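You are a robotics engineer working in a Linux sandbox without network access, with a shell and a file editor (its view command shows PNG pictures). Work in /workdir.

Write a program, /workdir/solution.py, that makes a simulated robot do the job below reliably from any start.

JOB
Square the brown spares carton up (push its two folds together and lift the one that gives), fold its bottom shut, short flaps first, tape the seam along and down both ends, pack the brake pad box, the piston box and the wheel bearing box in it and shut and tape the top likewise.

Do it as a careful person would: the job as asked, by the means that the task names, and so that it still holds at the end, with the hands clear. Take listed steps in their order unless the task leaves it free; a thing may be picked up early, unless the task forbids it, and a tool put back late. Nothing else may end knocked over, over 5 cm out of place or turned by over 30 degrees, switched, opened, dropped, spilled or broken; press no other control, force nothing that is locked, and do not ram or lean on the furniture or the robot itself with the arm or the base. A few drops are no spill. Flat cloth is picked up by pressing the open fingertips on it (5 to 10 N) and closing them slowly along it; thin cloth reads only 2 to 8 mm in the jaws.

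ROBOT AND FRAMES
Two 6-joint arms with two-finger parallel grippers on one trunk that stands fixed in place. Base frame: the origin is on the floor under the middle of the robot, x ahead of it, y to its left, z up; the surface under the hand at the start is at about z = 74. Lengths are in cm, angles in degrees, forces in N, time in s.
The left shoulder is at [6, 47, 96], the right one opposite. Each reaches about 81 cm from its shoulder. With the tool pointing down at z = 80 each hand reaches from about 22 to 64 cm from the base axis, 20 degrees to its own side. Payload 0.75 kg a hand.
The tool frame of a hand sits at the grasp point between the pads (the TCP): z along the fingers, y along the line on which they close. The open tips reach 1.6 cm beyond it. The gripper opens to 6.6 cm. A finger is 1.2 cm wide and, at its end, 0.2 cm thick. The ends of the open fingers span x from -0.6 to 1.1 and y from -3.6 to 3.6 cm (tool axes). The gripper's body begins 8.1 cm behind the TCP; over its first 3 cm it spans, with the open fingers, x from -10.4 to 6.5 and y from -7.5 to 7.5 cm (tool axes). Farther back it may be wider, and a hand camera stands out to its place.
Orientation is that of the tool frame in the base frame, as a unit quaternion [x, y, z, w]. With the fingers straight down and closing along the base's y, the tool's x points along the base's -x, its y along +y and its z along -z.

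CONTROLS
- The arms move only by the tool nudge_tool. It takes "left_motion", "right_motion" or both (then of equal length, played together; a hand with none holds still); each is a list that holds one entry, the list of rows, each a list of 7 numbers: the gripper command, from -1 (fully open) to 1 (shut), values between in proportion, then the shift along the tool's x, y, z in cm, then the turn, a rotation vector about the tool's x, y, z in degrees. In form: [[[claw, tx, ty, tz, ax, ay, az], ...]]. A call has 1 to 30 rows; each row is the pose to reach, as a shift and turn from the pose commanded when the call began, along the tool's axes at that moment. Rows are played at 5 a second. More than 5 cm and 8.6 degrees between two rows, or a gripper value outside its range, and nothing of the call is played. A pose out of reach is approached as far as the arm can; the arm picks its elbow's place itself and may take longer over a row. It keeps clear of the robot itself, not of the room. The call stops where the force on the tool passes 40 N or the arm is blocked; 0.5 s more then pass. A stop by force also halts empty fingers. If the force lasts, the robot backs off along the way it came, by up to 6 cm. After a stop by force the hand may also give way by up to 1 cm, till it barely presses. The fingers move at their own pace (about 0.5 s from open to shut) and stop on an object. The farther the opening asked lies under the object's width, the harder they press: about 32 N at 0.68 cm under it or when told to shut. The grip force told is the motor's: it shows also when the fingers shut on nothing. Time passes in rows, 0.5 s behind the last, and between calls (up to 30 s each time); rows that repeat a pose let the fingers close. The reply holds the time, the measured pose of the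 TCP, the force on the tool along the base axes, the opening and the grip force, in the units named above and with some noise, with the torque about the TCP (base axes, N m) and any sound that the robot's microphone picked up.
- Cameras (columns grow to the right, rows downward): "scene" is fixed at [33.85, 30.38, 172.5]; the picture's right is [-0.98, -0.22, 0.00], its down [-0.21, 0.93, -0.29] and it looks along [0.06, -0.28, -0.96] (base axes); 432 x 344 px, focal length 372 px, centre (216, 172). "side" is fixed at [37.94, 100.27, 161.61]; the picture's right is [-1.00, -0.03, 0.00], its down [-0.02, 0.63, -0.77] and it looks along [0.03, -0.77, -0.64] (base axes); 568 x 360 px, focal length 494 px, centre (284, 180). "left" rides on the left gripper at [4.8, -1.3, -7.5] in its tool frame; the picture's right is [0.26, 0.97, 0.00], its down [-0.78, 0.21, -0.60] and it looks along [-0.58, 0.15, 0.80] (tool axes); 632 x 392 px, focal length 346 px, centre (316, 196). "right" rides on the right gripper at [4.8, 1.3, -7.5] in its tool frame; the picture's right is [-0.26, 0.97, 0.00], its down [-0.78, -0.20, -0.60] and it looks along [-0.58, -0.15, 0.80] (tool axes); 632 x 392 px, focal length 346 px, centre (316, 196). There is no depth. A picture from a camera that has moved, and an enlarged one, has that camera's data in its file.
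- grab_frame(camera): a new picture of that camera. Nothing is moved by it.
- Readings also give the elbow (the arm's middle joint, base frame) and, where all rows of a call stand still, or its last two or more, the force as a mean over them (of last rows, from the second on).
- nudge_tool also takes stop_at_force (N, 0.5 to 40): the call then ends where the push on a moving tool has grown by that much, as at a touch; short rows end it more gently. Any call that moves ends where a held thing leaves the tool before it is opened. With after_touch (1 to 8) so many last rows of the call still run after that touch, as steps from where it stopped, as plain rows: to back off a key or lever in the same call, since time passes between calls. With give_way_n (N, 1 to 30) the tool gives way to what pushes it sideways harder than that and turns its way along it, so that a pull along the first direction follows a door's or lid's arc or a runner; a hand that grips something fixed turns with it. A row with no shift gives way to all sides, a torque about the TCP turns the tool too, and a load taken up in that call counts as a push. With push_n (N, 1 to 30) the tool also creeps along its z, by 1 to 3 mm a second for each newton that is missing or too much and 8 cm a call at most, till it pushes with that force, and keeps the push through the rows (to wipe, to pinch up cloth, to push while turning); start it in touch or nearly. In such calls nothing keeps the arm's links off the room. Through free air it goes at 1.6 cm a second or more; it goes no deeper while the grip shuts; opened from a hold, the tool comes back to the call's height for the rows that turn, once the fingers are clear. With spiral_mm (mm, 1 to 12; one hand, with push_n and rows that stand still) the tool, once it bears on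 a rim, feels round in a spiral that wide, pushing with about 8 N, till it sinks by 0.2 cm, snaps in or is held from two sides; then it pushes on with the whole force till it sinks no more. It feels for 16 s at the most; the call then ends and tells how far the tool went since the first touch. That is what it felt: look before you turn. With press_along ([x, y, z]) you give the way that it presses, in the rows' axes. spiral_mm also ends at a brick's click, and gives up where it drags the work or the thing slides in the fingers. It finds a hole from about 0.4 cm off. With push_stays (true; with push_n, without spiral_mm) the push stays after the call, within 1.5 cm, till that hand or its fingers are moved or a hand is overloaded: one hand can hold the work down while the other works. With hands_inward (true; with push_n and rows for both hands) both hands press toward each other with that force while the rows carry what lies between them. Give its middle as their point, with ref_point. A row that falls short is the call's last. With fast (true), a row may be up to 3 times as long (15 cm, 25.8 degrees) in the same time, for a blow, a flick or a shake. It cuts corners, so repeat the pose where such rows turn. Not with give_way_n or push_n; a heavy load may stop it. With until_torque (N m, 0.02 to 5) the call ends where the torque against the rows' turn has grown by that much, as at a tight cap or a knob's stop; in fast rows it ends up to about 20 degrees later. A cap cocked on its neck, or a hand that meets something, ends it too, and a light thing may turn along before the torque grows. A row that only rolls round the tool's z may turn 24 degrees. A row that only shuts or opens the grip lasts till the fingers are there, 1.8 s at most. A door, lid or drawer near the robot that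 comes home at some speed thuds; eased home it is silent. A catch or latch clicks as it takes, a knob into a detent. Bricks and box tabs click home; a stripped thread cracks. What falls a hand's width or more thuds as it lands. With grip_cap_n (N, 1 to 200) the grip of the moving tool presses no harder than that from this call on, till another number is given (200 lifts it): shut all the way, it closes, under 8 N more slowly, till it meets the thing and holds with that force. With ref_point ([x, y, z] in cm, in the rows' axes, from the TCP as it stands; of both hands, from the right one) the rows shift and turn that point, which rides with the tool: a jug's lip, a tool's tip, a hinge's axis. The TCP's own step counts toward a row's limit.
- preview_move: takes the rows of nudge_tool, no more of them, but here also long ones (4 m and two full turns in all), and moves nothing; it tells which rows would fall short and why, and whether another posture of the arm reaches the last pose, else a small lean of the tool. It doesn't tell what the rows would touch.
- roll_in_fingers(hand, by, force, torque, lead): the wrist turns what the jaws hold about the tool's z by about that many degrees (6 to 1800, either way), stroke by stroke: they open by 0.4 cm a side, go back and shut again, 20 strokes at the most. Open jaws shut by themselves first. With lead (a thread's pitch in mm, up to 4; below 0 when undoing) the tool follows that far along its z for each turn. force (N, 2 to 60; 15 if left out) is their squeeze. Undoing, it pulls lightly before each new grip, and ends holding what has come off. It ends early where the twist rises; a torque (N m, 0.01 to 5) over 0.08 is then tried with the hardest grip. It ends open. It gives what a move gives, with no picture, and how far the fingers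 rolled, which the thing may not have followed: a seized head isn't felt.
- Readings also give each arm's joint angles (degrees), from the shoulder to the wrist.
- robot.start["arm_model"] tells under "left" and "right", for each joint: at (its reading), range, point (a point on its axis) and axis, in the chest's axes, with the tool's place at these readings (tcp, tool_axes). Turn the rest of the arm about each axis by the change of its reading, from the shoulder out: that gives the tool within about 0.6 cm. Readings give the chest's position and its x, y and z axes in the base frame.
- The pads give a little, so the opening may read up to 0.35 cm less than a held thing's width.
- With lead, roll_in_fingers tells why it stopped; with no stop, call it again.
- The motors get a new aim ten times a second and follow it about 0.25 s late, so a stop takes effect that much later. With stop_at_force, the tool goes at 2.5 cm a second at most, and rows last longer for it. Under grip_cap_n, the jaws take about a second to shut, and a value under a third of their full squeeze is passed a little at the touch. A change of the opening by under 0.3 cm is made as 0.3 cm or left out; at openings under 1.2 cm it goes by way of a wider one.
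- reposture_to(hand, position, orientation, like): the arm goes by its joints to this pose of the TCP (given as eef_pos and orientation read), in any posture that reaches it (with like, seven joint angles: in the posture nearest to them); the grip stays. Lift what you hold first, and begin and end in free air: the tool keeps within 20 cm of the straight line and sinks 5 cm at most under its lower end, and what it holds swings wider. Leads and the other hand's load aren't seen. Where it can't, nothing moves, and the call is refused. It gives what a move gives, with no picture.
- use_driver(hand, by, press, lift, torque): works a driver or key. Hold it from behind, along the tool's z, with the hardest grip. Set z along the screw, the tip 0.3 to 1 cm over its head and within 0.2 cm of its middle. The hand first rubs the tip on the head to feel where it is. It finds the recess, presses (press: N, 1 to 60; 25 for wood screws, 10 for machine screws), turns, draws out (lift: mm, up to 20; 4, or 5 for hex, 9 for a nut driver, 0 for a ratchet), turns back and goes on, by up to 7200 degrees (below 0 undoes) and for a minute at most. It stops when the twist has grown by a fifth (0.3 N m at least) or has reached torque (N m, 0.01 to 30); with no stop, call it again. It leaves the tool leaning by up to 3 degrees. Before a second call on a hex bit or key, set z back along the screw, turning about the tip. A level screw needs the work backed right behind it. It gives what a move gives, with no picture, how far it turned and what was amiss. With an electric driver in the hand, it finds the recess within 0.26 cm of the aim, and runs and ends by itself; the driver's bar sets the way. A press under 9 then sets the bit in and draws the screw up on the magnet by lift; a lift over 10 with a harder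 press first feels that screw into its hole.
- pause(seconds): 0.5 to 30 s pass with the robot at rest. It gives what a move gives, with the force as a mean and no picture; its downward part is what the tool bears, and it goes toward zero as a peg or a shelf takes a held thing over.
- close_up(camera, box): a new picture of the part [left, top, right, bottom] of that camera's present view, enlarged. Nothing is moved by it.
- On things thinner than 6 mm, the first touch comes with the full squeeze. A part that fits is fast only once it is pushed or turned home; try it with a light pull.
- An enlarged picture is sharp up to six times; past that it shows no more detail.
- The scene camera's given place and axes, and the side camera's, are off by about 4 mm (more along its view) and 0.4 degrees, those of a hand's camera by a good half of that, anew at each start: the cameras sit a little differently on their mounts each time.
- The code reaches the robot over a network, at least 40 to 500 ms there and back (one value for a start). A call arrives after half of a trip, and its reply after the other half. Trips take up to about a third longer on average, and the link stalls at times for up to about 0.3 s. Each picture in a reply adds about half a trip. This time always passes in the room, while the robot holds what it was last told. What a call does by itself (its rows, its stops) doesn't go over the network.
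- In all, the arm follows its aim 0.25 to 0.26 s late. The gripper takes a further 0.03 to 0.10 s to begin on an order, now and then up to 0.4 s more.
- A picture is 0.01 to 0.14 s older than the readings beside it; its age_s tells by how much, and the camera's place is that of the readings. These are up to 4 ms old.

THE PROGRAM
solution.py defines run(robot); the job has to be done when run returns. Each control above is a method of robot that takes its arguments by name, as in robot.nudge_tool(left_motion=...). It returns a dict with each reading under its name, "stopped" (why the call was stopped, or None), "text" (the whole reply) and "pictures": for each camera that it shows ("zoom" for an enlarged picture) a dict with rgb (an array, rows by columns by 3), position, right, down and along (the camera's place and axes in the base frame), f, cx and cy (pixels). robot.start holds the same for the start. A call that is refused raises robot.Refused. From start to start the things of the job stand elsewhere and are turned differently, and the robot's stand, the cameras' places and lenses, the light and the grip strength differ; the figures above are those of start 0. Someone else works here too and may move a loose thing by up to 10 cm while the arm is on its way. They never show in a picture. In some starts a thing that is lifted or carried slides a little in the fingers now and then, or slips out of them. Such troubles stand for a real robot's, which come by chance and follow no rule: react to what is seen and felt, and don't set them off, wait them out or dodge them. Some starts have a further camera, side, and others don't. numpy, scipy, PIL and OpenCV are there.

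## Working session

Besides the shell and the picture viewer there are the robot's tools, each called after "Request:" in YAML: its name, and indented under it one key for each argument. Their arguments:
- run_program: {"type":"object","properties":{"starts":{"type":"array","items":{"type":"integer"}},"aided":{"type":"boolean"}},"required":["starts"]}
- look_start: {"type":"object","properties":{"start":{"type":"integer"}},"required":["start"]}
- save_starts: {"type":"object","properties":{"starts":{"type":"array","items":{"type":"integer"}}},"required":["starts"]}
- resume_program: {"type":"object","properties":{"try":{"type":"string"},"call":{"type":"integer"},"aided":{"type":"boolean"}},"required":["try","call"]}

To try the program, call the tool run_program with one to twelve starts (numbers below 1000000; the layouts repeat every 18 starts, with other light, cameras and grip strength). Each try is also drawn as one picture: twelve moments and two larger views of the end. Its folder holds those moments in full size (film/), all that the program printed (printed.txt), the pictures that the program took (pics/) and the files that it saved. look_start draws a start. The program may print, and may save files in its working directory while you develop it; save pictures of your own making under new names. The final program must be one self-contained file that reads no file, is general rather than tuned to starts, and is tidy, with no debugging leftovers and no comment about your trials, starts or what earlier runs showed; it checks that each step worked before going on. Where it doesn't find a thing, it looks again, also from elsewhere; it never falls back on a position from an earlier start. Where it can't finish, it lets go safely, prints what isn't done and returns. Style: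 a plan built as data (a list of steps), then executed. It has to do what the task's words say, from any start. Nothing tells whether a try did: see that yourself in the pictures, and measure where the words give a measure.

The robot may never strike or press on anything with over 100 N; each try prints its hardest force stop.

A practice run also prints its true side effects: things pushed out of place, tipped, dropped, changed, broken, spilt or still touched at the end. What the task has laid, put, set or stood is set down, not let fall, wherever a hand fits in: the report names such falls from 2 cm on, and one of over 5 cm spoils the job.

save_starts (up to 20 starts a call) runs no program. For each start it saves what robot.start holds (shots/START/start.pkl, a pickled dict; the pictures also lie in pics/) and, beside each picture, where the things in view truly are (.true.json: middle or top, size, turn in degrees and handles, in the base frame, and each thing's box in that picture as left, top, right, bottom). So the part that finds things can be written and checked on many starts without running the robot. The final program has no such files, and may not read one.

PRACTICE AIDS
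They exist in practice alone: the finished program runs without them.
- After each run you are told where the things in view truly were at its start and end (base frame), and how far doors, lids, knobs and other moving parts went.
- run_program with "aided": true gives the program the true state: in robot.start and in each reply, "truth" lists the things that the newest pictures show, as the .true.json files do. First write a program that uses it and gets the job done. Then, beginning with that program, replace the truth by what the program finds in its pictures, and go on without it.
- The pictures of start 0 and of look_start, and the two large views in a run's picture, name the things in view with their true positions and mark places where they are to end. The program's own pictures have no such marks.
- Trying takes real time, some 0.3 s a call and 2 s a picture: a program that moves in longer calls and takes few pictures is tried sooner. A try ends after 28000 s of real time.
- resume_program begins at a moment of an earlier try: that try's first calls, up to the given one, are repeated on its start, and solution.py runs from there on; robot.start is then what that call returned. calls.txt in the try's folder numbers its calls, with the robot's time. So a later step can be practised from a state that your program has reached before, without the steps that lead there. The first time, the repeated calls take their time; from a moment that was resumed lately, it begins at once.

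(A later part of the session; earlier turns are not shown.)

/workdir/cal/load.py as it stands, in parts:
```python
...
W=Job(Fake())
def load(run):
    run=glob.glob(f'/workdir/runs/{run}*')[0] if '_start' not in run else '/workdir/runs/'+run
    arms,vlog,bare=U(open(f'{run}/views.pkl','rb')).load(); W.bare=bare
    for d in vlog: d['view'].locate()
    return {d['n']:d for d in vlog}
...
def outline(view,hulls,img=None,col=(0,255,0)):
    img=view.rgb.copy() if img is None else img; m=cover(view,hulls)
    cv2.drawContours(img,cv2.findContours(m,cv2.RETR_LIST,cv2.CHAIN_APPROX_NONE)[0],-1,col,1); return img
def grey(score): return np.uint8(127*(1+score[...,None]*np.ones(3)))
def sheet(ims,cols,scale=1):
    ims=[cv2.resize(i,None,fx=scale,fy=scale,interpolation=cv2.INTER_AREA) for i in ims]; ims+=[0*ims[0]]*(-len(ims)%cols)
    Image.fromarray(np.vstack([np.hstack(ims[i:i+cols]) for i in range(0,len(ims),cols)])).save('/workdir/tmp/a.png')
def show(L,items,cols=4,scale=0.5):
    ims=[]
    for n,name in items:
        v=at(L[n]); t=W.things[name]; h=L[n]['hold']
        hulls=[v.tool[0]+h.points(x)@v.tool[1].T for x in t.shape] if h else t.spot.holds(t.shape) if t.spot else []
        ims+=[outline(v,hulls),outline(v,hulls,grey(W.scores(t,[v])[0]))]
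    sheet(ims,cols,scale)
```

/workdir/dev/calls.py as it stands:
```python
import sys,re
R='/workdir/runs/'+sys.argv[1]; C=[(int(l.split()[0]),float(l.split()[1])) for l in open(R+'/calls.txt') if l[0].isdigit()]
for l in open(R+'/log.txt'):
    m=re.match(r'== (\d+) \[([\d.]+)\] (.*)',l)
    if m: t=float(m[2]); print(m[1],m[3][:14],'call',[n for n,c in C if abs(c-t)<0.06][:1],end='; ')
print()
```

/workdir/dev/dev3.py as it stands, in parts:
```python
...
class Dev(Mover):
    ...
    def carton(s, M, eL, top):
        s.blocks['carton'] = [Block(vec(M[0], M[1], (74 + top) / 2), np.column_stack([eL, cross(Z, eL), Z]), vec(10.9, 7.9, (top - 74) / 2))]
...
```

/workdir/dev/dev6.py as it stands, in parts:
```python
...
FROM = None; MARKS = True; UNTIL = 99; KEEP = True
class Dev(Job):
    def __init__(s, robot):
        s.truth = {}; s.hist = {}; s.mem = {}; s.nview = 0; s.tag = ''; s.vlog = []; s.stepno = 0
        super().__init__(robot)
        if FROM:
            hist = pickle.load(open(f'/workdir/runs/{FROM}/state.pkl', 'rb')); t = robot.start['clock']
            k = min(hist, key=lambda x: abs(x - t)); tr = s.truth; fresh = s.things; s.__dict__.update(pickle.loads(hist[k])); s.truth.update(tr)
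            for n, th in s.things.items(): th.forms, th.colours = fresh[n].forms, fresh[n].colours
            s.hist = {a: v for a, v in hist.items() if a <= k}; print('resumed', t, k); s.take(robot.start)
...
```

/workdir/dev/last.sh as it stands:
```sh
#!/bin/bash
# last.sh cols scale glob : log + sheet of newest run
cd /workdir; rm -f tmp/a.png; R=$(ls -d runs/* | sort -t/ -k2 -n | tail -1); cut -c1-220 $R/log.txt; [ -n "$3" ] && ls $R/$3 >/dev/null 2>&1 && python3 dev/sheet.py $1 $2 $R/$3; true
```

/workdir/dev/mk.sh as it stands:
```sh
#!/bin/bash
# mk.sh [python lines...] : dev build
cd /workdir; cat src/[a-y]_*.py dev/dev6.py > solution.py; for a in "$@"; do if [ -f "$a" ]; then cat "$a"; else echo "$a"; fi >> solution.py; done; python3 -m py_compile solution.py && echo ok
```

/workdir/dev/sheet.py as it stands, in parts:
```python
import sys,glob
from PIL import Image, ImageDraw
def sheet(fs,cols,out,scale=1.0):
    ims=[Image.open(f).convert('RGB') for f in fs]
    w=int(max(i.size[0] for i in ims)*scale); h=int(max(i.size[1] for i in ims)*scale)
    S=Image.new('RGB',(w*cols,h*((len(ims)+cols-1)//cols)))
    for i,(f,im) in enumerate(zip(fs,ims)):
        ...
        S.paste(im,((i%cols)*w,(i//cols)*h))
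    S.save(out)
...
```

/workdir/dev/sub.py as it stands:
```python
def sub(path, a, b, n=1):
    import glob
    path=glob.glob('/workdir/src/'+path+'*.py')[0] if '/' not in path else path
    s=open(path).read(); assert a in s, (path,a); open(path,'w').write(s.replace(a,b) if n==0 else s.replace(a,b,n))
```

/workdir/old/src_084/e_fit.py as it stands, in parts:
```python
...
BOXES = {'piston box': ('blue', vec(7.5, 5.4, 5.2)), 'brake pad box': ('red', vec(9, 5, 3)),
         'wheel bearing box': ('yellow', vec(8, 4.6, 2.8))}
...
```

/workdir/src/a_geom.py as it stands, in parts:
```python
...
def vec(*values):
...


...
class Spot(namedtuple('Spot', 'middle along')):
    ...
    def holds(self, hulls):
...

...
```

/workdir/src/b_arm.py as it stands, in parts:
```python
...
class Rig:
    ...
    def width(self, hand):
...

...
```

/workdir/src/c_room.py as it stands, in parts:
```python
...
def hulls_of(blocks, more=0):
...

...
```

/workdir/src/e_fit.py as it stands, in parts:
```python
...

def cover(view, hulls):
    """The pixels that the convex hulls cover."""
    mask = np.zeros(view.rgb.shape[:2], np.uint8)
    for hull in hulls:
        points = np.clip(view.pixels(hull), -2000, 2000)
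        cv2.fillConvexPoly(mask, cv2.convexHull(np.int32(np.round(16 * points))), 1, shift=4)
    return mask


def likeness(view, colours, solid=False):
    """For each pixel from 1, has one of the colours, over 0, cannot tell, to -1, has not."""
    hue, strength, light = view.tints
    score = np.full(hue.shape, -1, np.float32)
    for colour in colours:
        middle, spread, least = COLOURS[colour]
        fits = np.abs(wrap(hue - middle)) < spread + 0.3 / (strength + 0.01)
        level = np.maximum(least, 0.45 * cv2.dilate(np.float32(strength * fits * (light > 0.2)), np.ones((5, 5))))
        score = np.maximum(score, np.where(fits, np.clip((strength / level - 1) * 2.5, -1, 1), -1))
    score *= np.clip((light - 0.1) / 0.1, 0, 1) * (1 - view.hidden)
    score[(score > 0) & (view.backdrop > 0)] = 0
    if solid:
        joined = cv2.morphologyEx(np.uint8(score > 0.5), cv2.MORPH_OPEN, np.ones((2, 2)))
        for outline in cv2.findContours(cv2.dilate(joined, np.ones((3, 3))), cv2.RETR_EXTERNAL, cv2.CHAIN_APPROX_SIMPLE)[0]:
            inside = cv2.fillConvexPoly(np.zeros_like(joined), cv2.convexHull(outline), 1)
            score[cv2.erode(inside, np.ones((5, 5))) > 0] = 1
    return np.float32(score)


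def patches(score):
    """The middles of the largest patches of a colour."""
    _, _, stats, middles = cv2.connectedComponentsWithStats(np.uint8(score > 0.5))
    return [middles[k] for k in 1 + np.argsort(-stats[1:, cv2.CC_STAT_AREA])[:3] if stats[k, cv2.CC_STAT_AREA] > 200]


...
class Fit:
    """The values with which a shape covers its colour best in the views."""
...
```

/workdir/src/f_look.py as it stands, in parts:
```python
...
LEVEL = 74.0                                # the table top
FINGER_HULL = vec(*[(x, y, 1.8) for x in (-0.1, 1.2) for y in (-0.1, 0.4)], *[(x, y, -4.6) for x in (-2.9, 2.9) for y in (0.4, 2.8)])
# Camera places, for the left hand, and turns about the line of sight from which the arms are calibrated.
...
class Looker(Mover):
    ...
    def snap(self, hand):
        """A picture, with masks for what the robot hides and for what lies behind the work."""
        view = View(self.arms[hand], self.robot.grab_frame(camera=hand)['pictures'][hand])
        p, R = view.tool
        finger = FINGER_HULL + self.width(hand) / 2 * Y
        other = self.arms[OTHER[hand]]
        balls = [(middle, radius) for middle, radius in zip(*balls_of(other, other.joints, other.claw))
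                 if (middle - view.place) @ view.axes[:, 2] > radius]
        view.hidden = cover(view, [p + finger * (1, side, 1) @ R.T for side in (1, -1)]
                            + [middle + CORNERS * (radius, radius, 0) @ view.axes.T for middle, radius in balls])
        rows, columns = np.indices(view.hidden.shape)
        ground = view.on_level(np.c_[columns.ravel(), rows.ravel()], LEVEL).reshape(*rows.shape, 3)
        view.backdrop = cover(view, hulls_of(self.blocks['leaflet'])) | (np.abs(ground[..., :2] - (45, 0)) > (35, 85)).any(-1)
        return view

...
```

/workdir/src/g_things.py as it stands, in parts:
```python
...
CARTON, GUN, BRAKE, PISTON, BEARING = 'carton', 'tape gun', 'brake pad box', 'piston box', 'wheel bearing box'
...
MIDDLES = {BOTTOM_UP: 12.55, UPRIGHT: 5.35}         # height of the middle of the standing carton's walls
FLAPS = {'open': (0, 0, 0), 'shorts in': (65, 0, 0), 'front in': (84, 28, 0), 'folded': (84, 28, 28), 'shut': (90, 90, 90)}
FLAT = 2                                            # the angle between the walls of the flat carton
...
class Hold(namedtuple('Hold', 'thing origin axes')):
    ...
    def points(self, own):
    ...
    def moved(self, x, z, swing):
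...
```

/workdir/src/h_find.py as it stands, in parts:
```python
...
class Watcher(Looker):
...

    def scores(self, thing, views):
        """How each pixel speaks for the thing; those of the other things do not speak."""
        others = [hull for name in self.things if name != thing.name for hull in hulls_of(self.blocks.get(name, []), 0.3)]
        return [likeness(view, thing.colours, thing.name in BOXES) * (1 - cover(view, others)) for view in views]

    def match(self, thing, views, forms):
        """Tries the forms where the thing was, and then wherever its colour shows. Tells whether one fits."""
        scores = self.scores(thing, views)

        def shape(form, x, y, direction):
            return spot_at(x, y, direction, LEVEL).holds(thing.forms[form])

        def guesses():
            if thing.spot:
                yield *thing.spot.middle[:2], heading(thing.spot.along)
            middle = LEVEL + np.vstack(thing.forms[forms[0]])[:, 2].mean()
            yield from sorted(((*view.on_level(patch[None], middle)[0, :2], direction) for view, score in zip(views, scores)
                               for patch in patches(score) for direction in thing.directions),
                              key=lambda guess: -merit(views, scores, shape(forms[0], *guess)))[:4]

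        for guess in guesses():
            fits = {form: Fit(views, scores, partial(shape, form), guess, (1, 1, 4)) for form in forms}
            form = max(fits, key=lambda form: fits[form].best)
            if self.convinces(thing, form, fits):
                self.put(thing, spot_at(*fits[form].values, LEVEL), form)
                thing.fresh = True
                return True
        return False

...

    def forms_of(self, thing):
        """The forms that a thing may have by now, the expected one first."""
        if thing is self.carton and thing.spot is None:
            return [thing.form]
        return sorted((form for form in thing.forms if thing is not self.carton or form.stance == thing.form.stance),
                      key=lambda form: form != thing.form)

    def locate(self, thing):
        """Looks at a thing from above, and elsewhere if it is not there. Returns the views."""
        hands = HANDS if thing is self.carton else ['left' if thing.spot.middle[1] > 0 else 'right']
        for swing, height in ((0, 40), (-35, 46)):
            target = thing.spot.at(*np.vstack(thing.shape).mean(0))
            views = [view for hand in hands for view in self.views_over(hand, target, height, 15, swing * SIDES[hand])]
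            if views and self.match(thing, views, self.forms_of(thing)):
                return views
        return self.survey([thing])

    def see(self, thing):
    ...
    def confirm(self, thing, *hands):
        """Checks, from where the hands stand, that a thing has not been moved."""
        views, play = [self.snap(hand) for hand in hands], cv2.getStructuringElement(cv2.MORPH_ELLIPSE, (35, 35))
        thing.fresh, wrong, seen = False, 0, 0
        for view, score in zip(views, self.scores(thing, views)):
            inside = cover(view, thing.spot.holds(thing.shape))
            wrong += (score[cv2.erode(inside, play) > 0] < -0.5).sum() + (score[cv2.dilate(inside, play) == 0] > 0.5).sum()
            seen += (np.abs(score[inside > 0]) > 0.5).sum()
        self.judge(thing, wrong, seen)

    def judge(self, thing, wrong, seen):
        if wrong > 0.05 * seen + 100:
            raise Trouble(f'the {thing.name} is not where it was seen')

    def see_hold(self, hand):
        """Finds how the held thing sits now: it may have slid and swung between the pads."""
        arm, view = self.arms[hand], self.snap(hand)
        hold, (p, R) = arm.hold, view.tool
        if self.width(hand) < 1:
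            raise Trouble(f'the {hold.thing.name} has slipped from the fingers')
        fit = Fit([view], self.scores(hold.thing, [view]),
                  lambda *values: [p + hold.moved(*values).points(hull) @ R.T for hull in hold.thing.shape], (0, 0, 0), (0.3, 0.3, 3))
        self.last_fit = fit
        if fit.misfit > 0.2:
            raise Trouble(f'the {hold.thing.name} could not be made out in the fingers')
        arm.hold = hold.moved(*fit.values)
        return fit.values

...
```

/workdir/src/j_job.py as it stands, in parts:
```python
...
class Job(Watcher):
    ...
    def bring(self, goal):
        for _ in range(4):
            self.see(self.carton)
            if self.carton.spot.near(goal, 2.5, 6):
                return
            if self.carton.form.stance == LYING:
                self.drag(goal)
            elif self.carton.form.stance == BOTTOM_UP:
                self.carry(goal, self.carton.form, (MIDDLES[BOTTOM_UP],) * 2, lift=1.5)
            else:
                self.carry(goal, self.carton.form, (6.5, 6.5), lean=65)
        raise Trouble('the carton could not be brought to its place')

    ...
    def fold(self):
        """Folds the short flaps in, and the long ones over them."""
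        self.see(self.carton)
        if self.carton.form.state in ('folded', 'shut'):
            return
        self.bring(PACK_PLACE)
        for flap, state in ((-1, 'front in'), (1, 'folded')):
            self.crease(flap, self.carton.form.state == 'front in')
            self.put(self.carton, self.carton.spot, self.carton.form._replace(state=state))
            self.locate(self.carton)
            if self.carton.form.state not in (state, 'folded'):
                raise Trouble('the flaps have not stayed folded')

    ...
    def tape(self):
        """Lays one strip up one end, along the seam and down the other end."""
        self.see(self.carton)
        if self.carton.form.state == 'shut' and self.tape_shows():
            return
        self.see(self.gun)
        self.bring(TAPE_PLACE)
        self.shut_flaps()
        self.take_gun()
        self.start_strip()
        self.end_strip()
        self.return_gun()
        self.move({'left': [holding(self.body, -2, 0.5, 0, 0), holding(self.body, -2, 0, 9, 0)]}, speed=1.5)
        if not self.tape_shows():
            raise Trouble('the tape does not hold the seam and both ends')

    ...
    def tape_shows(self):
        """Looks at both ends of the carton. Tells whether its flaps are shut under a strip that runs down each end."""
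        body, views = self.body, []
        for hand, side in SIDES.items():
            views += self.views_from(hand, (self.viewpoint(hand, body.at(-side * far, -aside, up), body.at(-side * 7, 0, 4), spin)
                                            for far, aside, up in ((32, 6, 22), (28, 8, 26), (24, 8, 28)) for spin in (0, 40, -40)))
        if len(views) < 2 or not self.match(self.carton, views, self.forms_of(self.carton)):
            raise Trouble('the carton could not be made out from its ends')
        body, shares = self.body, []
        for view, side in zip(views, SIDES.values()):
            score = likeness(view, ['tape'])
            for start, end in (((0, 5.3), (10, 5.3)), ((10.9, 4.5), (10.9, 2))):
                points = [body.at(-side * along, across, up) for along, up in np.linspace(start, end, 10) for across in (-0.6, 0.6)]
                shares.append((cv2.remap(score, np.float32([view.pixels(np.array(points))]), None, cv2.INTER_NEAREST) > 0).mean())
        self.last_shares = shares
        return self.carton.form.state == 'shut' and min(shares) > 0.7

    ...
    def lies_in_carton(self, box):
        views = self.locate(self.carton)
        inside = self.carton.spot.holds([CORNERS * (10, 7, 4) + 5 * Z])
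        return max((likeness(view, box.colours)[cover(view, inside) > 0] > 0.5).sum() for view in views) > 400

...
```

```bash
cd /workdir && cat cal/load.py cal/t4.py; cat > cal/t5.py <<'E'
import sys; sys.path.insert(0,'cal')
from load import *
L=load(sys.argv[1]); 
E
python3 dev/sheet.py 3 0.6 runs/086_start0/v02[0-7]*.jpg
```

```text
import pickle,time,glob,sys,types,builtins
for f in sorted(glob.glob('/workdir/src/[a-y]_*.py')): exec(compile(open(f).read(),f.split('/')[-1],'exec'))
from PIL import Image
np.set_printoptions(precision=2, suppress=True, linewidth=170)
def fm(v, n=1): return '(' + ' '.join(f'{x:.{n}f}' for x in np.ravel(v)) + ')'
G=globals()
class U(pickle.Unpickler):
    def find_class(s,m,n): return G[n] if n in G and 'run_path' in m else super().find_class(m,n)
class Fake:
    Refused=KeyError
    def __init__(s,k=0): s.start=pickle.load(open(f'/workdir/shots/{k}/start.pkl','rb'))
W=Job(Fake())
def load(run):
    run=glob.glob(f'/workdir/runs/{run}*')[0] if '_start' not in run else '/workdir/runs/'+run
    arms,vlog,bare=U(open(f'{run}/views.pkl','rb')).load(); W.bare=bare
    for d in vlog: d['view'].locate()
    return {d['n']:d for d in vlog}
def at(d):
    W.blocks=dict(d['blocks'])
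    for n,(s,f) in d['things'].items(): W.things[n].spot,W.things[n].form=s,f
    return d['view']
def outline(view,hulls,img=None,col=(0,255,0)):
    img=view.rgb.copy() if img is None else img; m=cover(view,hulls)
    cv2.drawContours(img,cv2.findContours(m,cv2.RETR_LIST,cv2.CHAIN_APPROX_NONE)[0],-1,col,1); return img
def grey(score): return np.uint8(127*(1+score[...,None]*np.ones(3)))
def sheet(ims,cols,scale=1):
    ims=[cv2.resize(i,None,fx=scale,fy=scale,interpolation=cv2.INTER_AREA) for i in ims]; ims+=[0*ims[0]]*(-len(ims)%cols)
    Image.fromarray(np.vstack([np.hstack(ims[i:i+cols]) for i in range(0,len(ims),cols)])).save('/workdir/tmp/a.png')
def show(L,items,cols=4,scale=0.5):
    ims=[]
    for n,name in items:
        v=at(L[n]); t=W.things[name]; h=L[n]['hold']
        hulls=[v.tool[0]+h.points(x)@v.tool[1].T for x in t.shape] if h else t.spot.holds(t.shape) if t.spot else []
        ims+=[outline(v,hulls),outline(v,hulls,grey(W.scores(t,[v])[0]))]
    sheet(ims,cols,scale)
exec(open('/workdir/cal/load.py').read())
L=load('085'); h,s,l=L[20]['view'].tints; print(h[60:140:20,250],s[60:140:20,250])
show(L,[(20,BRAKE),(23,BRAKE),(23,BEARING),(23,PISTON),(21,CARTON),(21,GUN)])
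```

View /workdir/tmp/a.png

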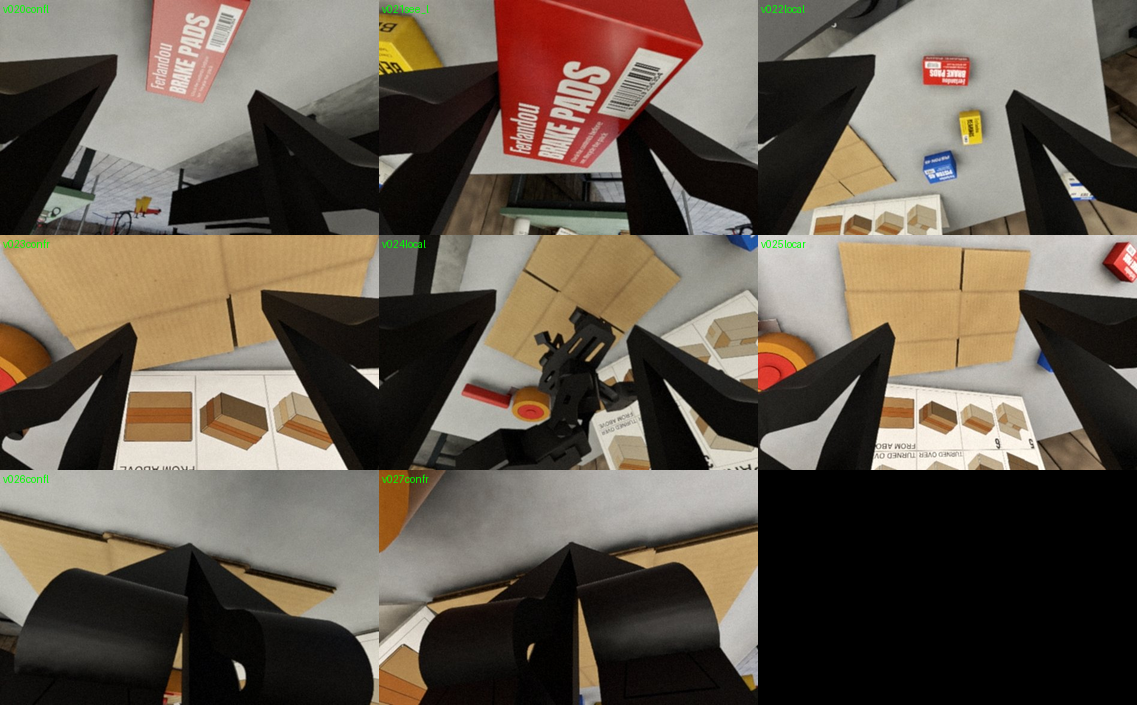

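```bash
cd /workdir && cat > cal/t5.py <<'E'
exec(open('/workdir/cal/load.py').read())
L=load(sys.argv[1]); N={'c':CARTON,'g':GUN,'b':BRAKE,'p':PISTON,'w':BEARING}
show(L,[(int(a[:-1]),N[a[-1]]) for a in sys.argv[2:]],4,0.5)
E
python3 cal/t5.py 086 26c 27c 23c 21b
```

```text
(no output)
```

View /workdir/tmp/a.png

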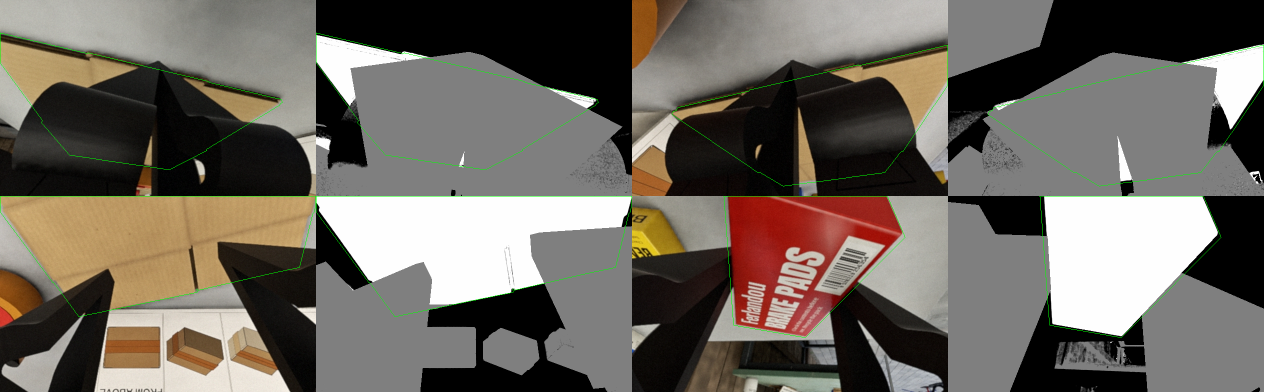

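```bash
cd /workdir && cat > cal/t6.py <<'E'
exec(open('/workdir/cal/load.py').read())
L=load('086')
H=vec(*[(x, y, 1.8) for x in (-0.1, 1.2) for y in (-0.1, 0.4)], *[(x, y, z) for x in (-2.9, 2.9) for y in (0.4, 2.8) for z in (-4.6,)])
H2=vec(*[(x, y, z) for x in (-2.9, 2.7) for y in (-0.2, 3.4) for z in (-4.4,-6.6)])
ims=[]
for n,w in ((26,0),(27,0),(23,6.6),(21,4.9)):
    v=L[n]['view']; p,R=v.tool
    im=np.uint8(255*(v.rgb/255.)**0.5)
    outline(v,[p+(H+w/2*Y)*(1,s,1)@R.T for s in (1,-1)],im)
    outline(v,[p+(H2+w/2*Y)*(1,s,1)@R.T for s in (1,-1)],im,(255,0,0)); ims.append(im)
sheet(ims,2,0.9)
E
python3 cal/t6.py
```

```text
(no output)
```

View /workdir/tmp/a.png

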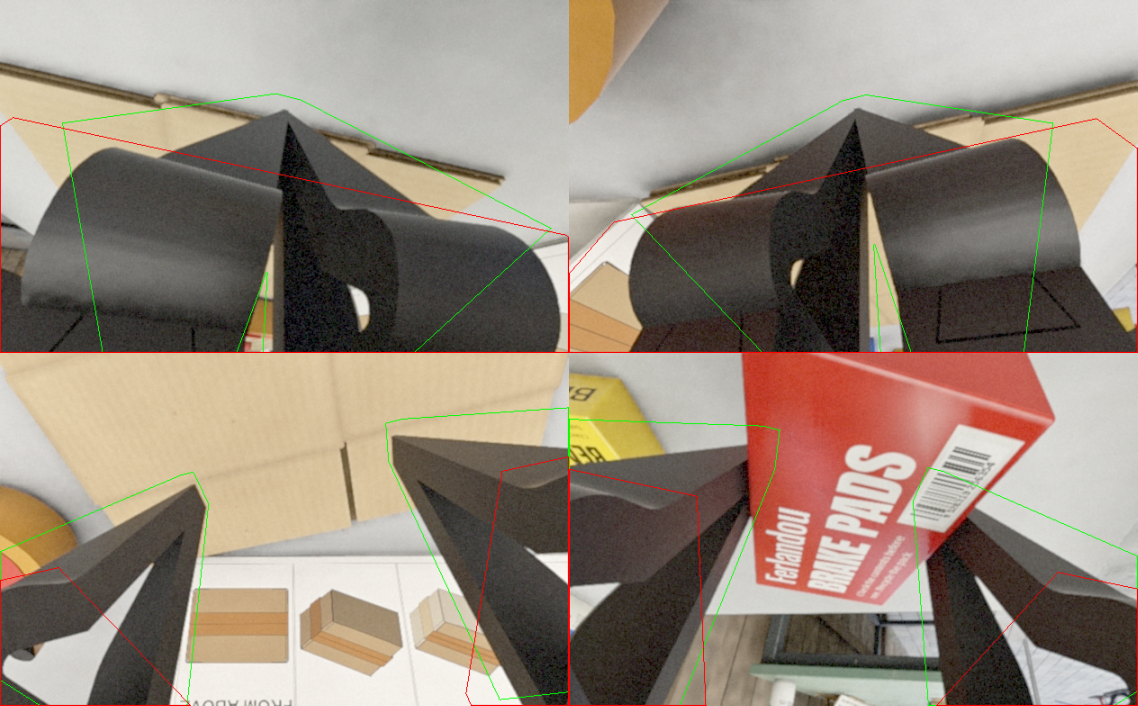

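```bash
cd /workdir && python3 - <<'E'
exec(open('dev/sub.py').read())
sub('f_',"FINGER_HULL = vec(*[(x, y, 1.8) for x in (-0.1, 1.2) for y in (-0.1, 0.4)], *[(x, y, -4.6) for x in (-2.9, 2.9) for y in (0.4, 2.8)])",
"""FINGER_HULLS = vec([(x, y, z) for z, xs, ys in ((1.8, (-0.1, 1.2), (-0.1, 0.4)), (-4.6, (-2.9, 2.6), (0.3, 2.3))) for x in xs for y in ys],
                   [(x, y, z) for z in (-4.4, -6.6) for x in (-2.9, 2.55) for y in (-0.2, 3)])""")
sub('f_',"finger = FINGER_HULL + self.width(hand) / 2 * Y","fingers = FINGER_HULLS + self.width(hand) / 2 * Y")
sub('f_',"[p + finger * (1, side, 1) @ R.T for side in (1, -1)]","[p + hull * (1, side, 1) @ R.T for hull in fingers for side in (1, -1)]")
E
cat > cal/t6.py <<'E'
exec(open('/workdir/cal/load.py').read())
L=load('086')
ims=[]
for n,w in ((26,0),(27,0),(23,6.6),(21,4.9)):
    v=L[n]['view']; p,R=v.tool
    im=np.uint8(255*(v.rgb/255.)**0.5)
    outline(v,[p+(H+w/2*Y)*(1,s,1)@R.T for s in (1,-1) for H in FINGER_HULLS],im); ims.append(im)
sheet(ims,2,0.6)
E
python3 cal/t6.py; python3 dev/calls.py 086_start0; dev/mk.sh "FROM='086_start0'"
```

```text
0 calibrate the  call []; 1 find the thing call [45]; 2 square the car call [62]; 
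ok
```

View /workdir/tmp/a.png

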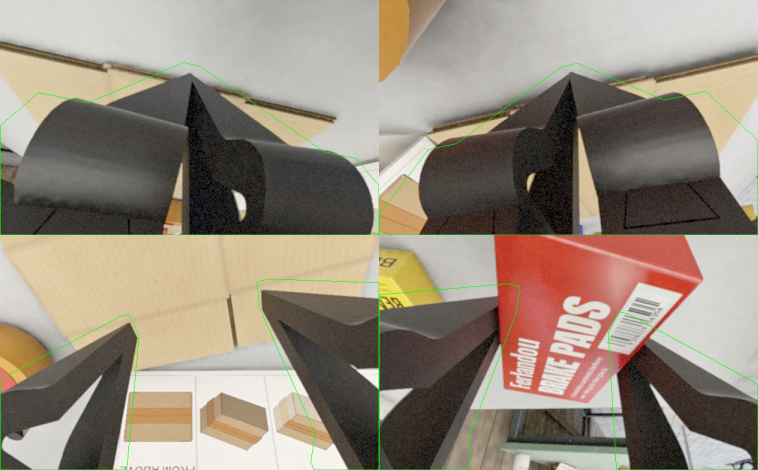

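Request:
resume_program:
  try: "086_start0"
  call: 62
  aided: true

```text
start 0: the program crashed; ended at 132 s after 0 calls; force stops 0; side effects: none; picture: runs/087_start0/film.png
truly, at the start (base frame, cm): brown spares carton middle [44.7, -6.8, 74.2], turned -95.0 degrees; brake pad box middle [35.7, 30.8, 75.5], turned -66.0 degrees; brown spares carton inside top [40.2, -6.5, 81.8], turned -95.0 degrees; piston box middle [56.8, 17.9, 76.6], turned -100.0 degrees; wheel bearing box middle [49.8, 30.1, 75.4], turned -20.0 degrees; brown spares carton left bottom flap middle [36.5, -3.1, 74.8], turned to 0.0 degrees (shut 90.0, open 0.0); brown spares carton front bottom flap middle [35.8, -6.1, 74.2], turned to 0.0 degrees (shut 90.0, open 0.0); brown spares carton left wall middle [44.9, -3.8, 74.8], turned to 2.0 degrees (shut 90.0, open 0.0); brown spares carton back bottom flap middle [34.5, -21.0, 75.1], turned to 0.0 degrees (shut 90.0, open 0.0); brown spares carton back wall middle [43.3, -21.8, 75.1], turned to 178.0 degrees (shut 90.0, open 0.0); brown spares carton left top flap middle [53.4, -4.6, 74.8], turned to 0.0 degrees (shut 90.0, open 0.0); brown spares carton front top flap middle [53.5, -7.6, 74.2], turned to 0.0 degrees (shut 90.0, open 0.0); brown spares carton back top flap middle [52.2, -22.6, 75.1], turned to 0.0 degrees (shut 90.0, open 0.0); leaflet middle [71.5, -12.5, 87.3], turned -109.0 degrees
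truly, at the end (base frame, cm): brown spares carton middle [44.7, -6.8, 74.2], turned -95.0 degrees; brake pad box middle [35.7, 30.8, 75.5], turned -66.0 degrees; brown spares carton inside top [40.2, -6.5, 81.8], turned -95.0 degrees; piston box middle [56.8, 17.9, 76.6], turned -100.0 degrees; wheel bearing box middle [49.8, 30.1, 75.4], turned -20.0 degrees; brown spares carton back bottom flap middle [34.5, -21.0, 75.1], turned to 0.0 degrees (shut 90.0, open 0.0); brown spares carton back wall middle [43.3, -21.8, 75.1], turned to 178.0 degrees (shut 90.0, open 0.0); brown spares carton back top flap middle [52.2, -22.6, 75.1], turned to 0.0 degrees (shut 90.0, open 0.0); brown spares carton front bottom flap middle [35.8, -6.1, 74.2], turned to 0.0 degrees (shut 90.0, open 0.0); brown spares carton left bottom flap middle [36.5, -3.1, 74.8], turned to 0.0 degrees (shut 90.0, open 0.0); brown spares carton left wall middle [44.9, -3.8, 74.8], turned to 2.0 degrees (shut 90.0, open 0.0); red tape gun middle [44.4, -43.5, 76.9], turned 0.0 degrees; brown spares carton front top flap middle [53.5, -7.6, 74.2], turned to 0.0 degrees (shut 90.0, open 0.0); brown spares carton left top flap middle [53.4, -4.6, 74.8], turned to 0.0 degrees (shut 90.0, open 0.0)
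truly, parts that move: brown spares carton left bottom flap turns from 90 (shut) to 0 (open) degrees: 0 at the start, 0 to 0 on the way, 0 at the end; brown spares carton front bottom flap turns from 90 (shut) to 0 (open) degrees: 0 at the start, 0 to 0 on the way, 0 at the end; brown spares carton left wall turns from 90 (shut) to 0 (open) degrees: 2 at the start, 2 to 2 on the way, 2 at the end; brown spares carton back bottom flap turns from 90 (shut) to 0 (open) degrees: 0 at the start, 0 to 0 on the way, 0 at the end; brown spares carton back wall turns from 90 (shut) to 0 (open) degrees: 178 at the start, 178 to 178 on the way, 178 at the end; brown spares carton left top flap turns from 90 (shut) to 0 (open) degrees: 0 at the start, 0 to 0 on the way, 0 at the end; brown spares carton front top flap turns from 90 (shut) to 0 (open) degrees: 0 at the start, 0 to 0 on the way, 0 at the end; brown spares carton back top flap turns from 90 (shut) to 0 (open) degrees: 0 at the start, 0 to 0 on the way, 0 at the end
Traceback (most recent call last):
  File "solution.py", line 1714, in run
    b = Dev(robot); t = time.time()
  File "solution.py", line 1615, in __init__
    super().__init__(robot)
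    ~~~~~~~~~~~~~~~~^^^^^^^
  File "solution.py", line 1150, in __init__
    super().__init__(robot)
    ~~~~~~~~~~~~~~~~^^^^^^^
  File "solution.py", line 919, in __init__
    super().__init__(robot)
    ~~~~~~~~~~~~~~~~^^^^^^^
  File "solution.py", line 741, in __init__
    self.lens = {hand: View(arm, robot.start['pictures'][hand]).on_hand for hand, arm in self.arms.items()}
                                 ~~~~~~~~~~~~~~~~~~~~~~~^^^^^^
KeyError: 'left'
```

```bash
cd /workdir && dev/last.sh
```

```text
(no output)
```

```bash
cd /workdir && python3 - <<'E'
exec(open('dev/sub.py').read())
sub('dev/dev6.py',"        super().__init__(robot)\n        if FROM:","        if FROM: robot.start['pictures'] = pickle.load(open('/workdir/shots/0/start.pkl', 'rb'))['pictures']\n        super().__init__(robot)\n        if FROM:")
E
dev/mk.sh "FROM='086_start0'"
```

```text
ok
```

Request:
resume_program:
  try: "086_start0"
  call: 62
  aided: true

```text
start 0: the program ran to its end; ended at 702 s after 229 calls; force stops 0; side effects: none; picture: runs/088_start0/film.png
truly, at the start (base frame, cm): brown spares carton middle [44.7, -6.8, 74.2], turned -95.0 degrees; brake pad box middle [35.7, 30.8, 75.5], turned -66.0 degrees; brown spares carton inside top [40.2, -6.5, 81.8], turned -95.0 degrees; piston box middle [56.8, 17.9, 76.6], turned -100.0 degrees; wheel bearing box middle [49.8, 30.1, 75.4], turned -20.0 degrees; brown spares carton left bottom flap middle [36.5, -3.1, 74.8], turned to 0.0 degrees (shut 90.0, open 0.0); brown spares carton front bottom flap middle [35.8, -6.1, 74.2], turned to 0.0 degrees (shut 90.0, open 0.0); brown spares carton left wall middle [44.9, -3.8, 74.8], turned to 2.0 degrees (shut 90.0, open 0.0); brown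 spares carton back bottom flap middle [34.5, -21.0, 75.1], turned to 0.0 degrees (shut 90.0, open 0.0); brown spares carton back wall middle [43.3, -21.8, 75.1], turned to 178.0 degrees (shut 90.0, open 0.0); brown spares carton left top flap middle [53.4, -4.6, 74.8], turned to 0.0 degrees (shut 90.0, open 0.0); brown spares carton front top flap middle [53.5, -7.6, 74.2], turned to 0.0 degrees (shut 90.0, open 0.0); brown spares carton back top flap middle [52.2, -22.6, 75.1], turned to 0.0 degrees (shut 90.0, open 0.0); leaflet middle [71.5, -12.5, 87.3], turned -109.0 degrees
truly, at the end (base frame, cm): brown spares carton middle [33.2, -15.0, 86.6], turned -101.0 degrees; brake pad box middle [34.5, 31.7, 75.5], turned -120.0 degrees; brown spares carton inside top [40.8, -16.5, 91.1], turned -101.0 degrees; piston box middle [56.8, 17.9, 76.6], turned -100.0 degrees; wheel bearing box middle [49.8, 30.1, 75.4], turned -20.0 degrees; brown spares carton front bottom flap middle [36.1, -15.6, 94.1], turned to 50.8 degrees (shut 90.0, open 0.0); brown spares carton back bottom flap middle [45.4, -17.4, 94.1], turned to 51.3 degrees (shut 90.0, open 0.0); brown spares carton right bottom flap middle [39.4, -23.2, 91.5], turned to 87.1 degrees (shut 90.0, open 0.0); brown spares carton back wall middle [48.3, -18.0, 86.6], turned to 90.1 degrees (shut 90.0, open 0.0); brown spares carton left bottom flap middle [42.1, -9.7, 91.5], turned to 87.0 degrees (shut 90.0, open 0.0); brown spares carton left wall middle [42.8, -6.0, 86.6], turned to 89.9 degrees (shut 90.0, open 0.0); brown spares carton front top flap middle [33.3, -15.0, 77.8], turned to 1.0 degrees (shut 90.0, open 0.0); brown spares carton back top flap middle [48.3, -18.0, 77.8], turned to 0.7 degrees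 (shut 90.0, open 0.0); brown spares carton right top flap middle [38.7, -27.0, 78.2], turned to -0.0 degrees (shut 90.0, open 0.0); brown spares carton left top flap middle [42.8, -6.0, 78.2], turned to 0.0 degrees (shut 90.0, open 0.0); red tape gun middle [44.8, -43.6, 76.9], turned -1.0 degrees
truly, parts that move: brown spares carton left bottom flap turns from 90 (shut) to 0 (open) degrees: 0 at the start, 0 to 98.2 on the way, 87 at the end; brown spares carton front bottom flap turns from 90 (shut) to 0 (open) degrees: 0 at the start, -1.5 to 89 on the way, 50.8 at the end; brown spares carton left wall turns from 90 (shut) to 0 (open) degrees: 2 at the start, 2 to 133.8 on the way, 89.9 at the end; brown spares carton back bottom flap turns from 90 (shut) to 0 (open) degrees: 0 at the start, -1.5 to 90.3 on the way, 51.3 at the end; brown spares carton back wall turns from 90 (shut) to 0 (open) degrees: 178 at the start, 46.2 to 178 on the way, 90.1 at the end; brown spares carton left top flap turns from 90 (shut) to 0 (open) degrees: 0 at the start, 0 to 0 on the way, 0 at the end; brown spares carton front top flap turns from 90 (shut) to 0 (open) degrees: 0 at the start, -1.8 to 3.4 on the way, 1 at the end; brown spares carton back top flap turns from 90 (shut) to 0 (open) degrees: 0 at the start, -2.3 to 2.9 on the way, 0.7 at the end
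reached step 5 of 13
```

```bash
cd /workdir && dev/last.sh
```

```text
resumed 131.7 131.7
== 2 [131.7] square the carton up
  [141] v20 confirm brake  0/22334 err(-0.81 0.41 -0.30)
  [151] v21 hold brake  (0.1 0.1 0.0) mis 0.090 w 4.91 err(0.0 0.8 0.2)
  [166] v22 ok brake   (33.7 32.2 61.0) err(-0.84 0.48 0.97) mis 0.000 firm 68
  [170] v23 confirm carton 2/85444 err(-0.38 0.38 0.68)
  [189] v25 ok carton 2 (42.3 -10.8 -94.2) err(-0.33 0.54 -0.18) mis 0.007 firm 1410 next 12 -3889 W(2) b(0 0 0 0) t(0 nan 0 0)
  [201] v27 confirm carton 164/33182 err(-0.33 0.54 -0.18)
  [248] v29 ok carton 80 (42.7 -5.0 -94.8) err(-0.36 0.35 0.24) mis 0.032 firm 956 next 68 -1246 W(78) b(0 0 0 0) t(0 0 0 0)
== 3 [248.1] stand it bottom up
  [270] v31 confirm carton 0/563 err(-0.36 0.35 0.24)
  [298] v33 ok carton open (40.3 0.7 -91.2) err(-0.32 0.48 -0.19) mis 0.035 firm 1127 next shorts in -9366 W(86) b(0 0 0 0) t(0 0 0 0)
== 4 [298.4] fold its bottom shut
  [314] v35 confirm carton 488/50555 err(-0.32 0.48 -0.19)
  [346] v37 ok carton front in (40.3 0.7 -90.7) err(-0.31 0.32 0.29) mis 0.013 firm 1742 next folded -3859 W(88) b(88 80 27 -2) t(0 0 -1 2)
  [367] v39 confirm carton 907/35748 err(-0.31 0.32 0.29)
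  [406] v41 ok carton folded (40.0 0.7 -90.9) err(-0.33 0.34 0.08) mis 0.012 firm 1409 next shut -291 W(88) b(88 88 27 29) t(0 0 2 -1)
== 5 [406.1] tape its bottom
  [426] v43 confirm carton 0/806 err(-0.33 0.34 0.08)
  [457] v45 ok carton shut (40.5 -16.1 -100.4) err(-0.11 0.31 -0.43) mis 0.014 firm 1451 next folded -342 W(90) b(84 84 27 27) t(0 0 1 -0)
  [471] v47 confirm carton 4723/44987 err(-0.11 0.31 -0.43)
Trouble at "tape its bottom": the carton is not where it was seen
  [487] v49 ok carton shut (40.5 -16.1 -100.3) err(-0.10 0.34 -0.34) mis 0.014 firm 1463 next folded -130 W(90) b(84 84 27 27) t(0 0 1 -0)
  [499] v51 ok carton folded (40.5 -16.1 -100.5) err(-0.18 0.39 -0.52) mis 0.018 firm 678 next shut -2493 W(90) b(84 84 27 27) t(0 0 1 -0)
  tape False (0.00 0.00 0.25 0.00)
  [505] v52 ok tape g  (34.9 -44.8 -0.9) err(-0.08 0.43 -0.93) mis 0.026 firm 341
  [520] v54 confirm carton 784/55260 err(-0.18 0.39 -0.52)
  [540] v55 confirm tape g 103/34087 err(-0.08 0.43 -0.93)
  [550] v56 hold tape g (-0.7 1.8 5.0) mis 0.235 w 2.18 err(0.4 0.6 -1.4) piv 98.0 true 92.4
Trouble at "tape its bottom": the tape gun could not be made out in the fingers
  [577] v58 ok carton shut (38.0 -16.1 -101.9) err(-0.15 0.39 0.11) mis 0.018 firm 1511 next folded -3823 W(90) b(87 87 51 52) t(0 0 1 1)
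  [590] v60 ok carton shut (37.9 -16.2 -101.3) err(-0.22 0.28 0.65) mis 0.075 firm 600 next folded -2681 W(90) b(87 87 51 52) t(0 0 1 1)
  tape False (0.10 0.00 0.00 0.00)
  [595] v61 ok tape g  (35.3 -44.7 -1.9) err(-0.07 0.37 -0.90) mis 0.028 firm 379
  [613] v63 confirm carton 0/423 err(-0.22 0.28 0.65)
  [642] v65 ok carton shut (40.7 -16.1 -101.2) err(-0.08 0.44 -0.24) mis 0.016 firm 1437 next folded -2403 W(90) b(87 87 51 51) t(0 0 1 1)
  [655] v67 confirm carton 4163/44244 err(-0.08 0.44 -0.24)
Trouble at "tape its bottom": the carton is not where it was seen
  [670] v69 ok carton shut (40.7 -16.0 -101.2) err(-0.08 0.45 -0.16) mis 0.018 firm 1448 next folded -2592 W(90) b(87 87 51 51) t(0 0 1 1)
  [682] v71 ok carton shut (40.7 -16.1 -101.0) err(-0.10 0.39 0.04) mis 0.082 firm 768 next folded -2595 W(90) b(87 87 51 51) t(0 0 1 1)
  tape False (0.05 0.00 0.05 0.00)
  [688] v72 ok tape g  (35.3 -44.7 -1.9) err(-0.07 0.37 -0.92) mis 0.028 firm 383
  [699] v74 confirm carton 4298/43439 err(-0.10 0.39 0.04)
Trouble at "tape its bottom": the carton is not where it was seen
GAVE UP
real 563 clock 701.4
```

```bash
cd /workdir && python3 cal/t5.py 088 30c 31c 42c 43c 44c 45c 46c 47c 50c 51c 55g 56g
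```

```text
(no output)
```

View /workdir/tmp/a.png

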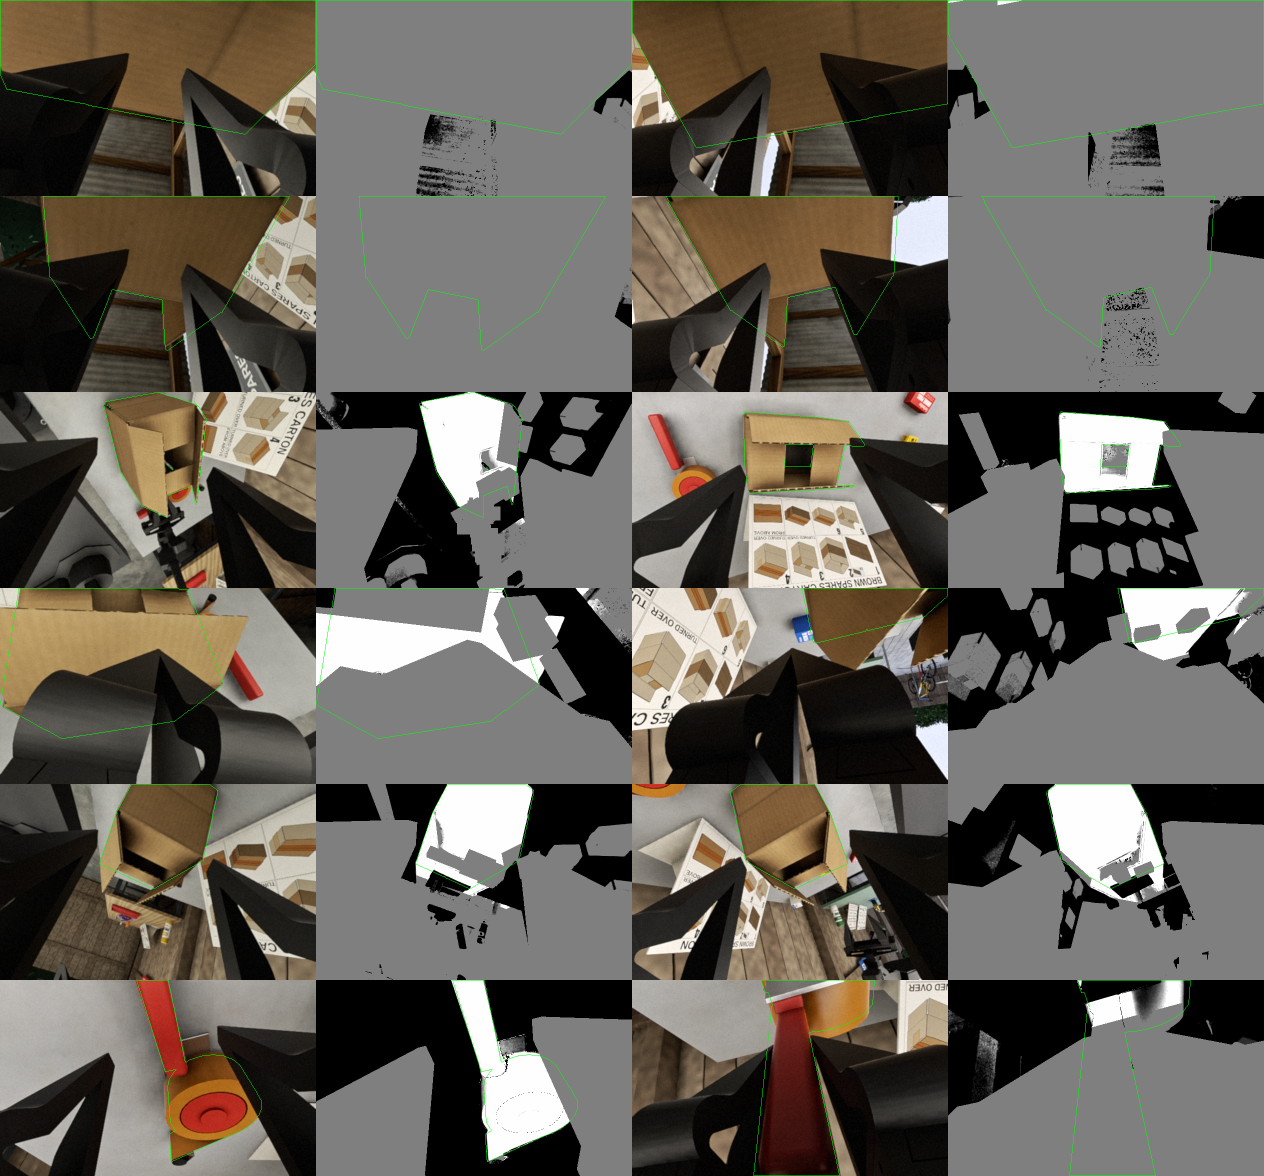

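```bash
cd /workdir && python3 - <<'E'
exec(open('dev/sub.py').read())
sub('e_','def likeness(view, colours, solid=False):','def likeness(view, colours):')
s=open('src/e_fit.py').read(); a=s.index("    score *= np.clip((light"); b=s.index("def patches")
s=s[:a]+'''    return np.float32(score * np.clip((light - 0.1) / 0.1, 0, 1))


def filled(score):
    """The scores with each patch of colour filled out to its convex outline, over print and labels."""
    joined = cv2.morphologyEx(np.uint8(score > 0.5), cv2.MORPH_OPEN, np.ones((2, 2)))
    for outline in cv2.findContours(cv2.dilate(joined, np.ones((3, 3))), cv2.RETR_EXTERNAL, cv2.CHAIN_APPROX_SIMPLE)[0]:
        inside = cv2.fillConvexPoly(np.zeros_like(joined), cv2.convexHull(outline), 1)
        score[cv2.erode(inside, np.ones((5, 5))) > 0] = 1
    return score


'''+s[b:]; open('src/e_fit.py','w').write(s)
sub('e_',"\n\ndef cover","PLAY = cv2.getStructuringElement(cv2.MORPH_ELLIPSE, (35, 35))   # how far an outline may be off, in pixels\n\n\ndef cover")
s=open('src/h_find.py').read(); a=s.index("    def scores("); b=s.index("    def match(")
s=s[:a]+'''    def scores(self, thing, views, expected=()):
        """How each pixel speaks for the thing. What may hide it does not speak against it, and what may
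        share its colour speaks for it only where it is expected."""
        others = [hull for name in self.things if name != thing.name for hull in hulls_of(self.blocks.get(name, []), 0.3)]
        scores = []
        for view in views:
            score, beside = likeness(view, thing.colours), cover(view, others)
            score[(score < 0) & (view.hidden | beside > 0)] = 0
            score[(score > 0) & (view.backdrop | beside > cv2.dilate(cover(view, expected), PLAY))] = 0
            scores.append(filled(score) if thing.name in BOXES else score)
        return scores

'''+s[b:]
a=s.index("    def forms_of("); b=s.index("    def locate(")
s=s[:a]+'''    def forms_of(self, thing):
        """The forms that a thing may have by now, the expected one first."""
        forms = list(thing.forms)
        if thing is self.carton:
            known = thing.spot is None or thing.form.state == 'shut'
            forms = [thing.form] if known else [form for form in forms if form.stance == thing.form.stance and form.state != 'shut']
        return sorted(forms, key=lambda form: form != thing.form)

'''+s[b:]
a=s.index("        views, play = [self.snap"); b=s.index("    def judge(")
s=s[:a]+'''        views = [self.snap(hand) for hand in hands]
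        scores = self.scores(thing, views, thing.spot.holds(thing.shape))

        def counts(form):
            wrong = seen = 0
            for view, score in zip(views, scores):
                inside = cover(view, thing.spot.holds(thing.forms[form]))
                wrong += (score[cv2.erode(inside, PLAY) > 0] < -0.5).sum() + (score[cv2.dilate(inside, PLAY) == 0] > 0.5).sum()
                seen += (np.abs(score[inside > 0]) > 0.5).sum()
            return wrong, seen

        thing.fresh = False
        self.judge(thing, *min(map(counts, self.forms_of(thing))))

'''+s[b:]
a=s.index("        fit = Fit([view], self.scores(hold.thing"); b=s.index("        self.last_fit")
s=s[:a]+'''
        def shape(*values):
            return [p + hold.moved(*values).points(hull) @ R.T for hull in hold.thing.shape]

        fit = Fit([view], self.scores(hold.thing, [view], shape(0, 0, 0)), shape, (0, 0, 0), (0.3, 0.3, 3))
'''+s[b:]
open('src/h_find.py','w').write(s)
sub('g_',"FLAPS = {'open': (0, 0, 0), 'shorts in': (65, 0, 0), 'front in': (84, 28, 0), 'folded': (84, 28, 28), 'shut': (90, 90, 90)}",
"FLAPS = {'open': (0, 0, 0), 'shorts in': (65, 0, 0), 'front in': (84, 28, 0), 'folded': (84, 28, 28), 'pressed': (87, 51, 51),\n         'shut': (90, 90, 90)}")
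sub('j_',"if self.carton.form.state in ('folded', 'shut'):","if self.carton.form.state in ('folded', 'pressed'):")
sub('j_',"if self.carton.form.state not in (state, 'folded'):","if self.carton.form.state not in (state, 'folded', 'pressed'):")
sub('j_',"""        self.see(self.carton)
        if self.carton.form.state == 'shut' and self.tape_shows():""","""        if self.carton.form.state == 'shut' and self.tape_shows():""")
sub('j_',"""        if len(views) < 2 or not self.match(self.carton, views, self.forms_of(self.carton)):""",
"""        forms = [self.carton.form._replace(state=state) for state in ('shut', 'pressed', 'folded')]
        if len(views) < 2 or not self.match(self.carton, views, forms):""")
sub('j_',"(likeness(view, box.colours)[cover","(likeness(view, box.colours)[cover")
sub('cal/load.py',"grey(W.scores(t,[v])[0])","grey(W.scores(t,[v],hulls)[0])")
E
python3 cal/t5.py 088 30c 31c 42c 43c 50c 51c 21b 56g
```

```text
(no output)
```

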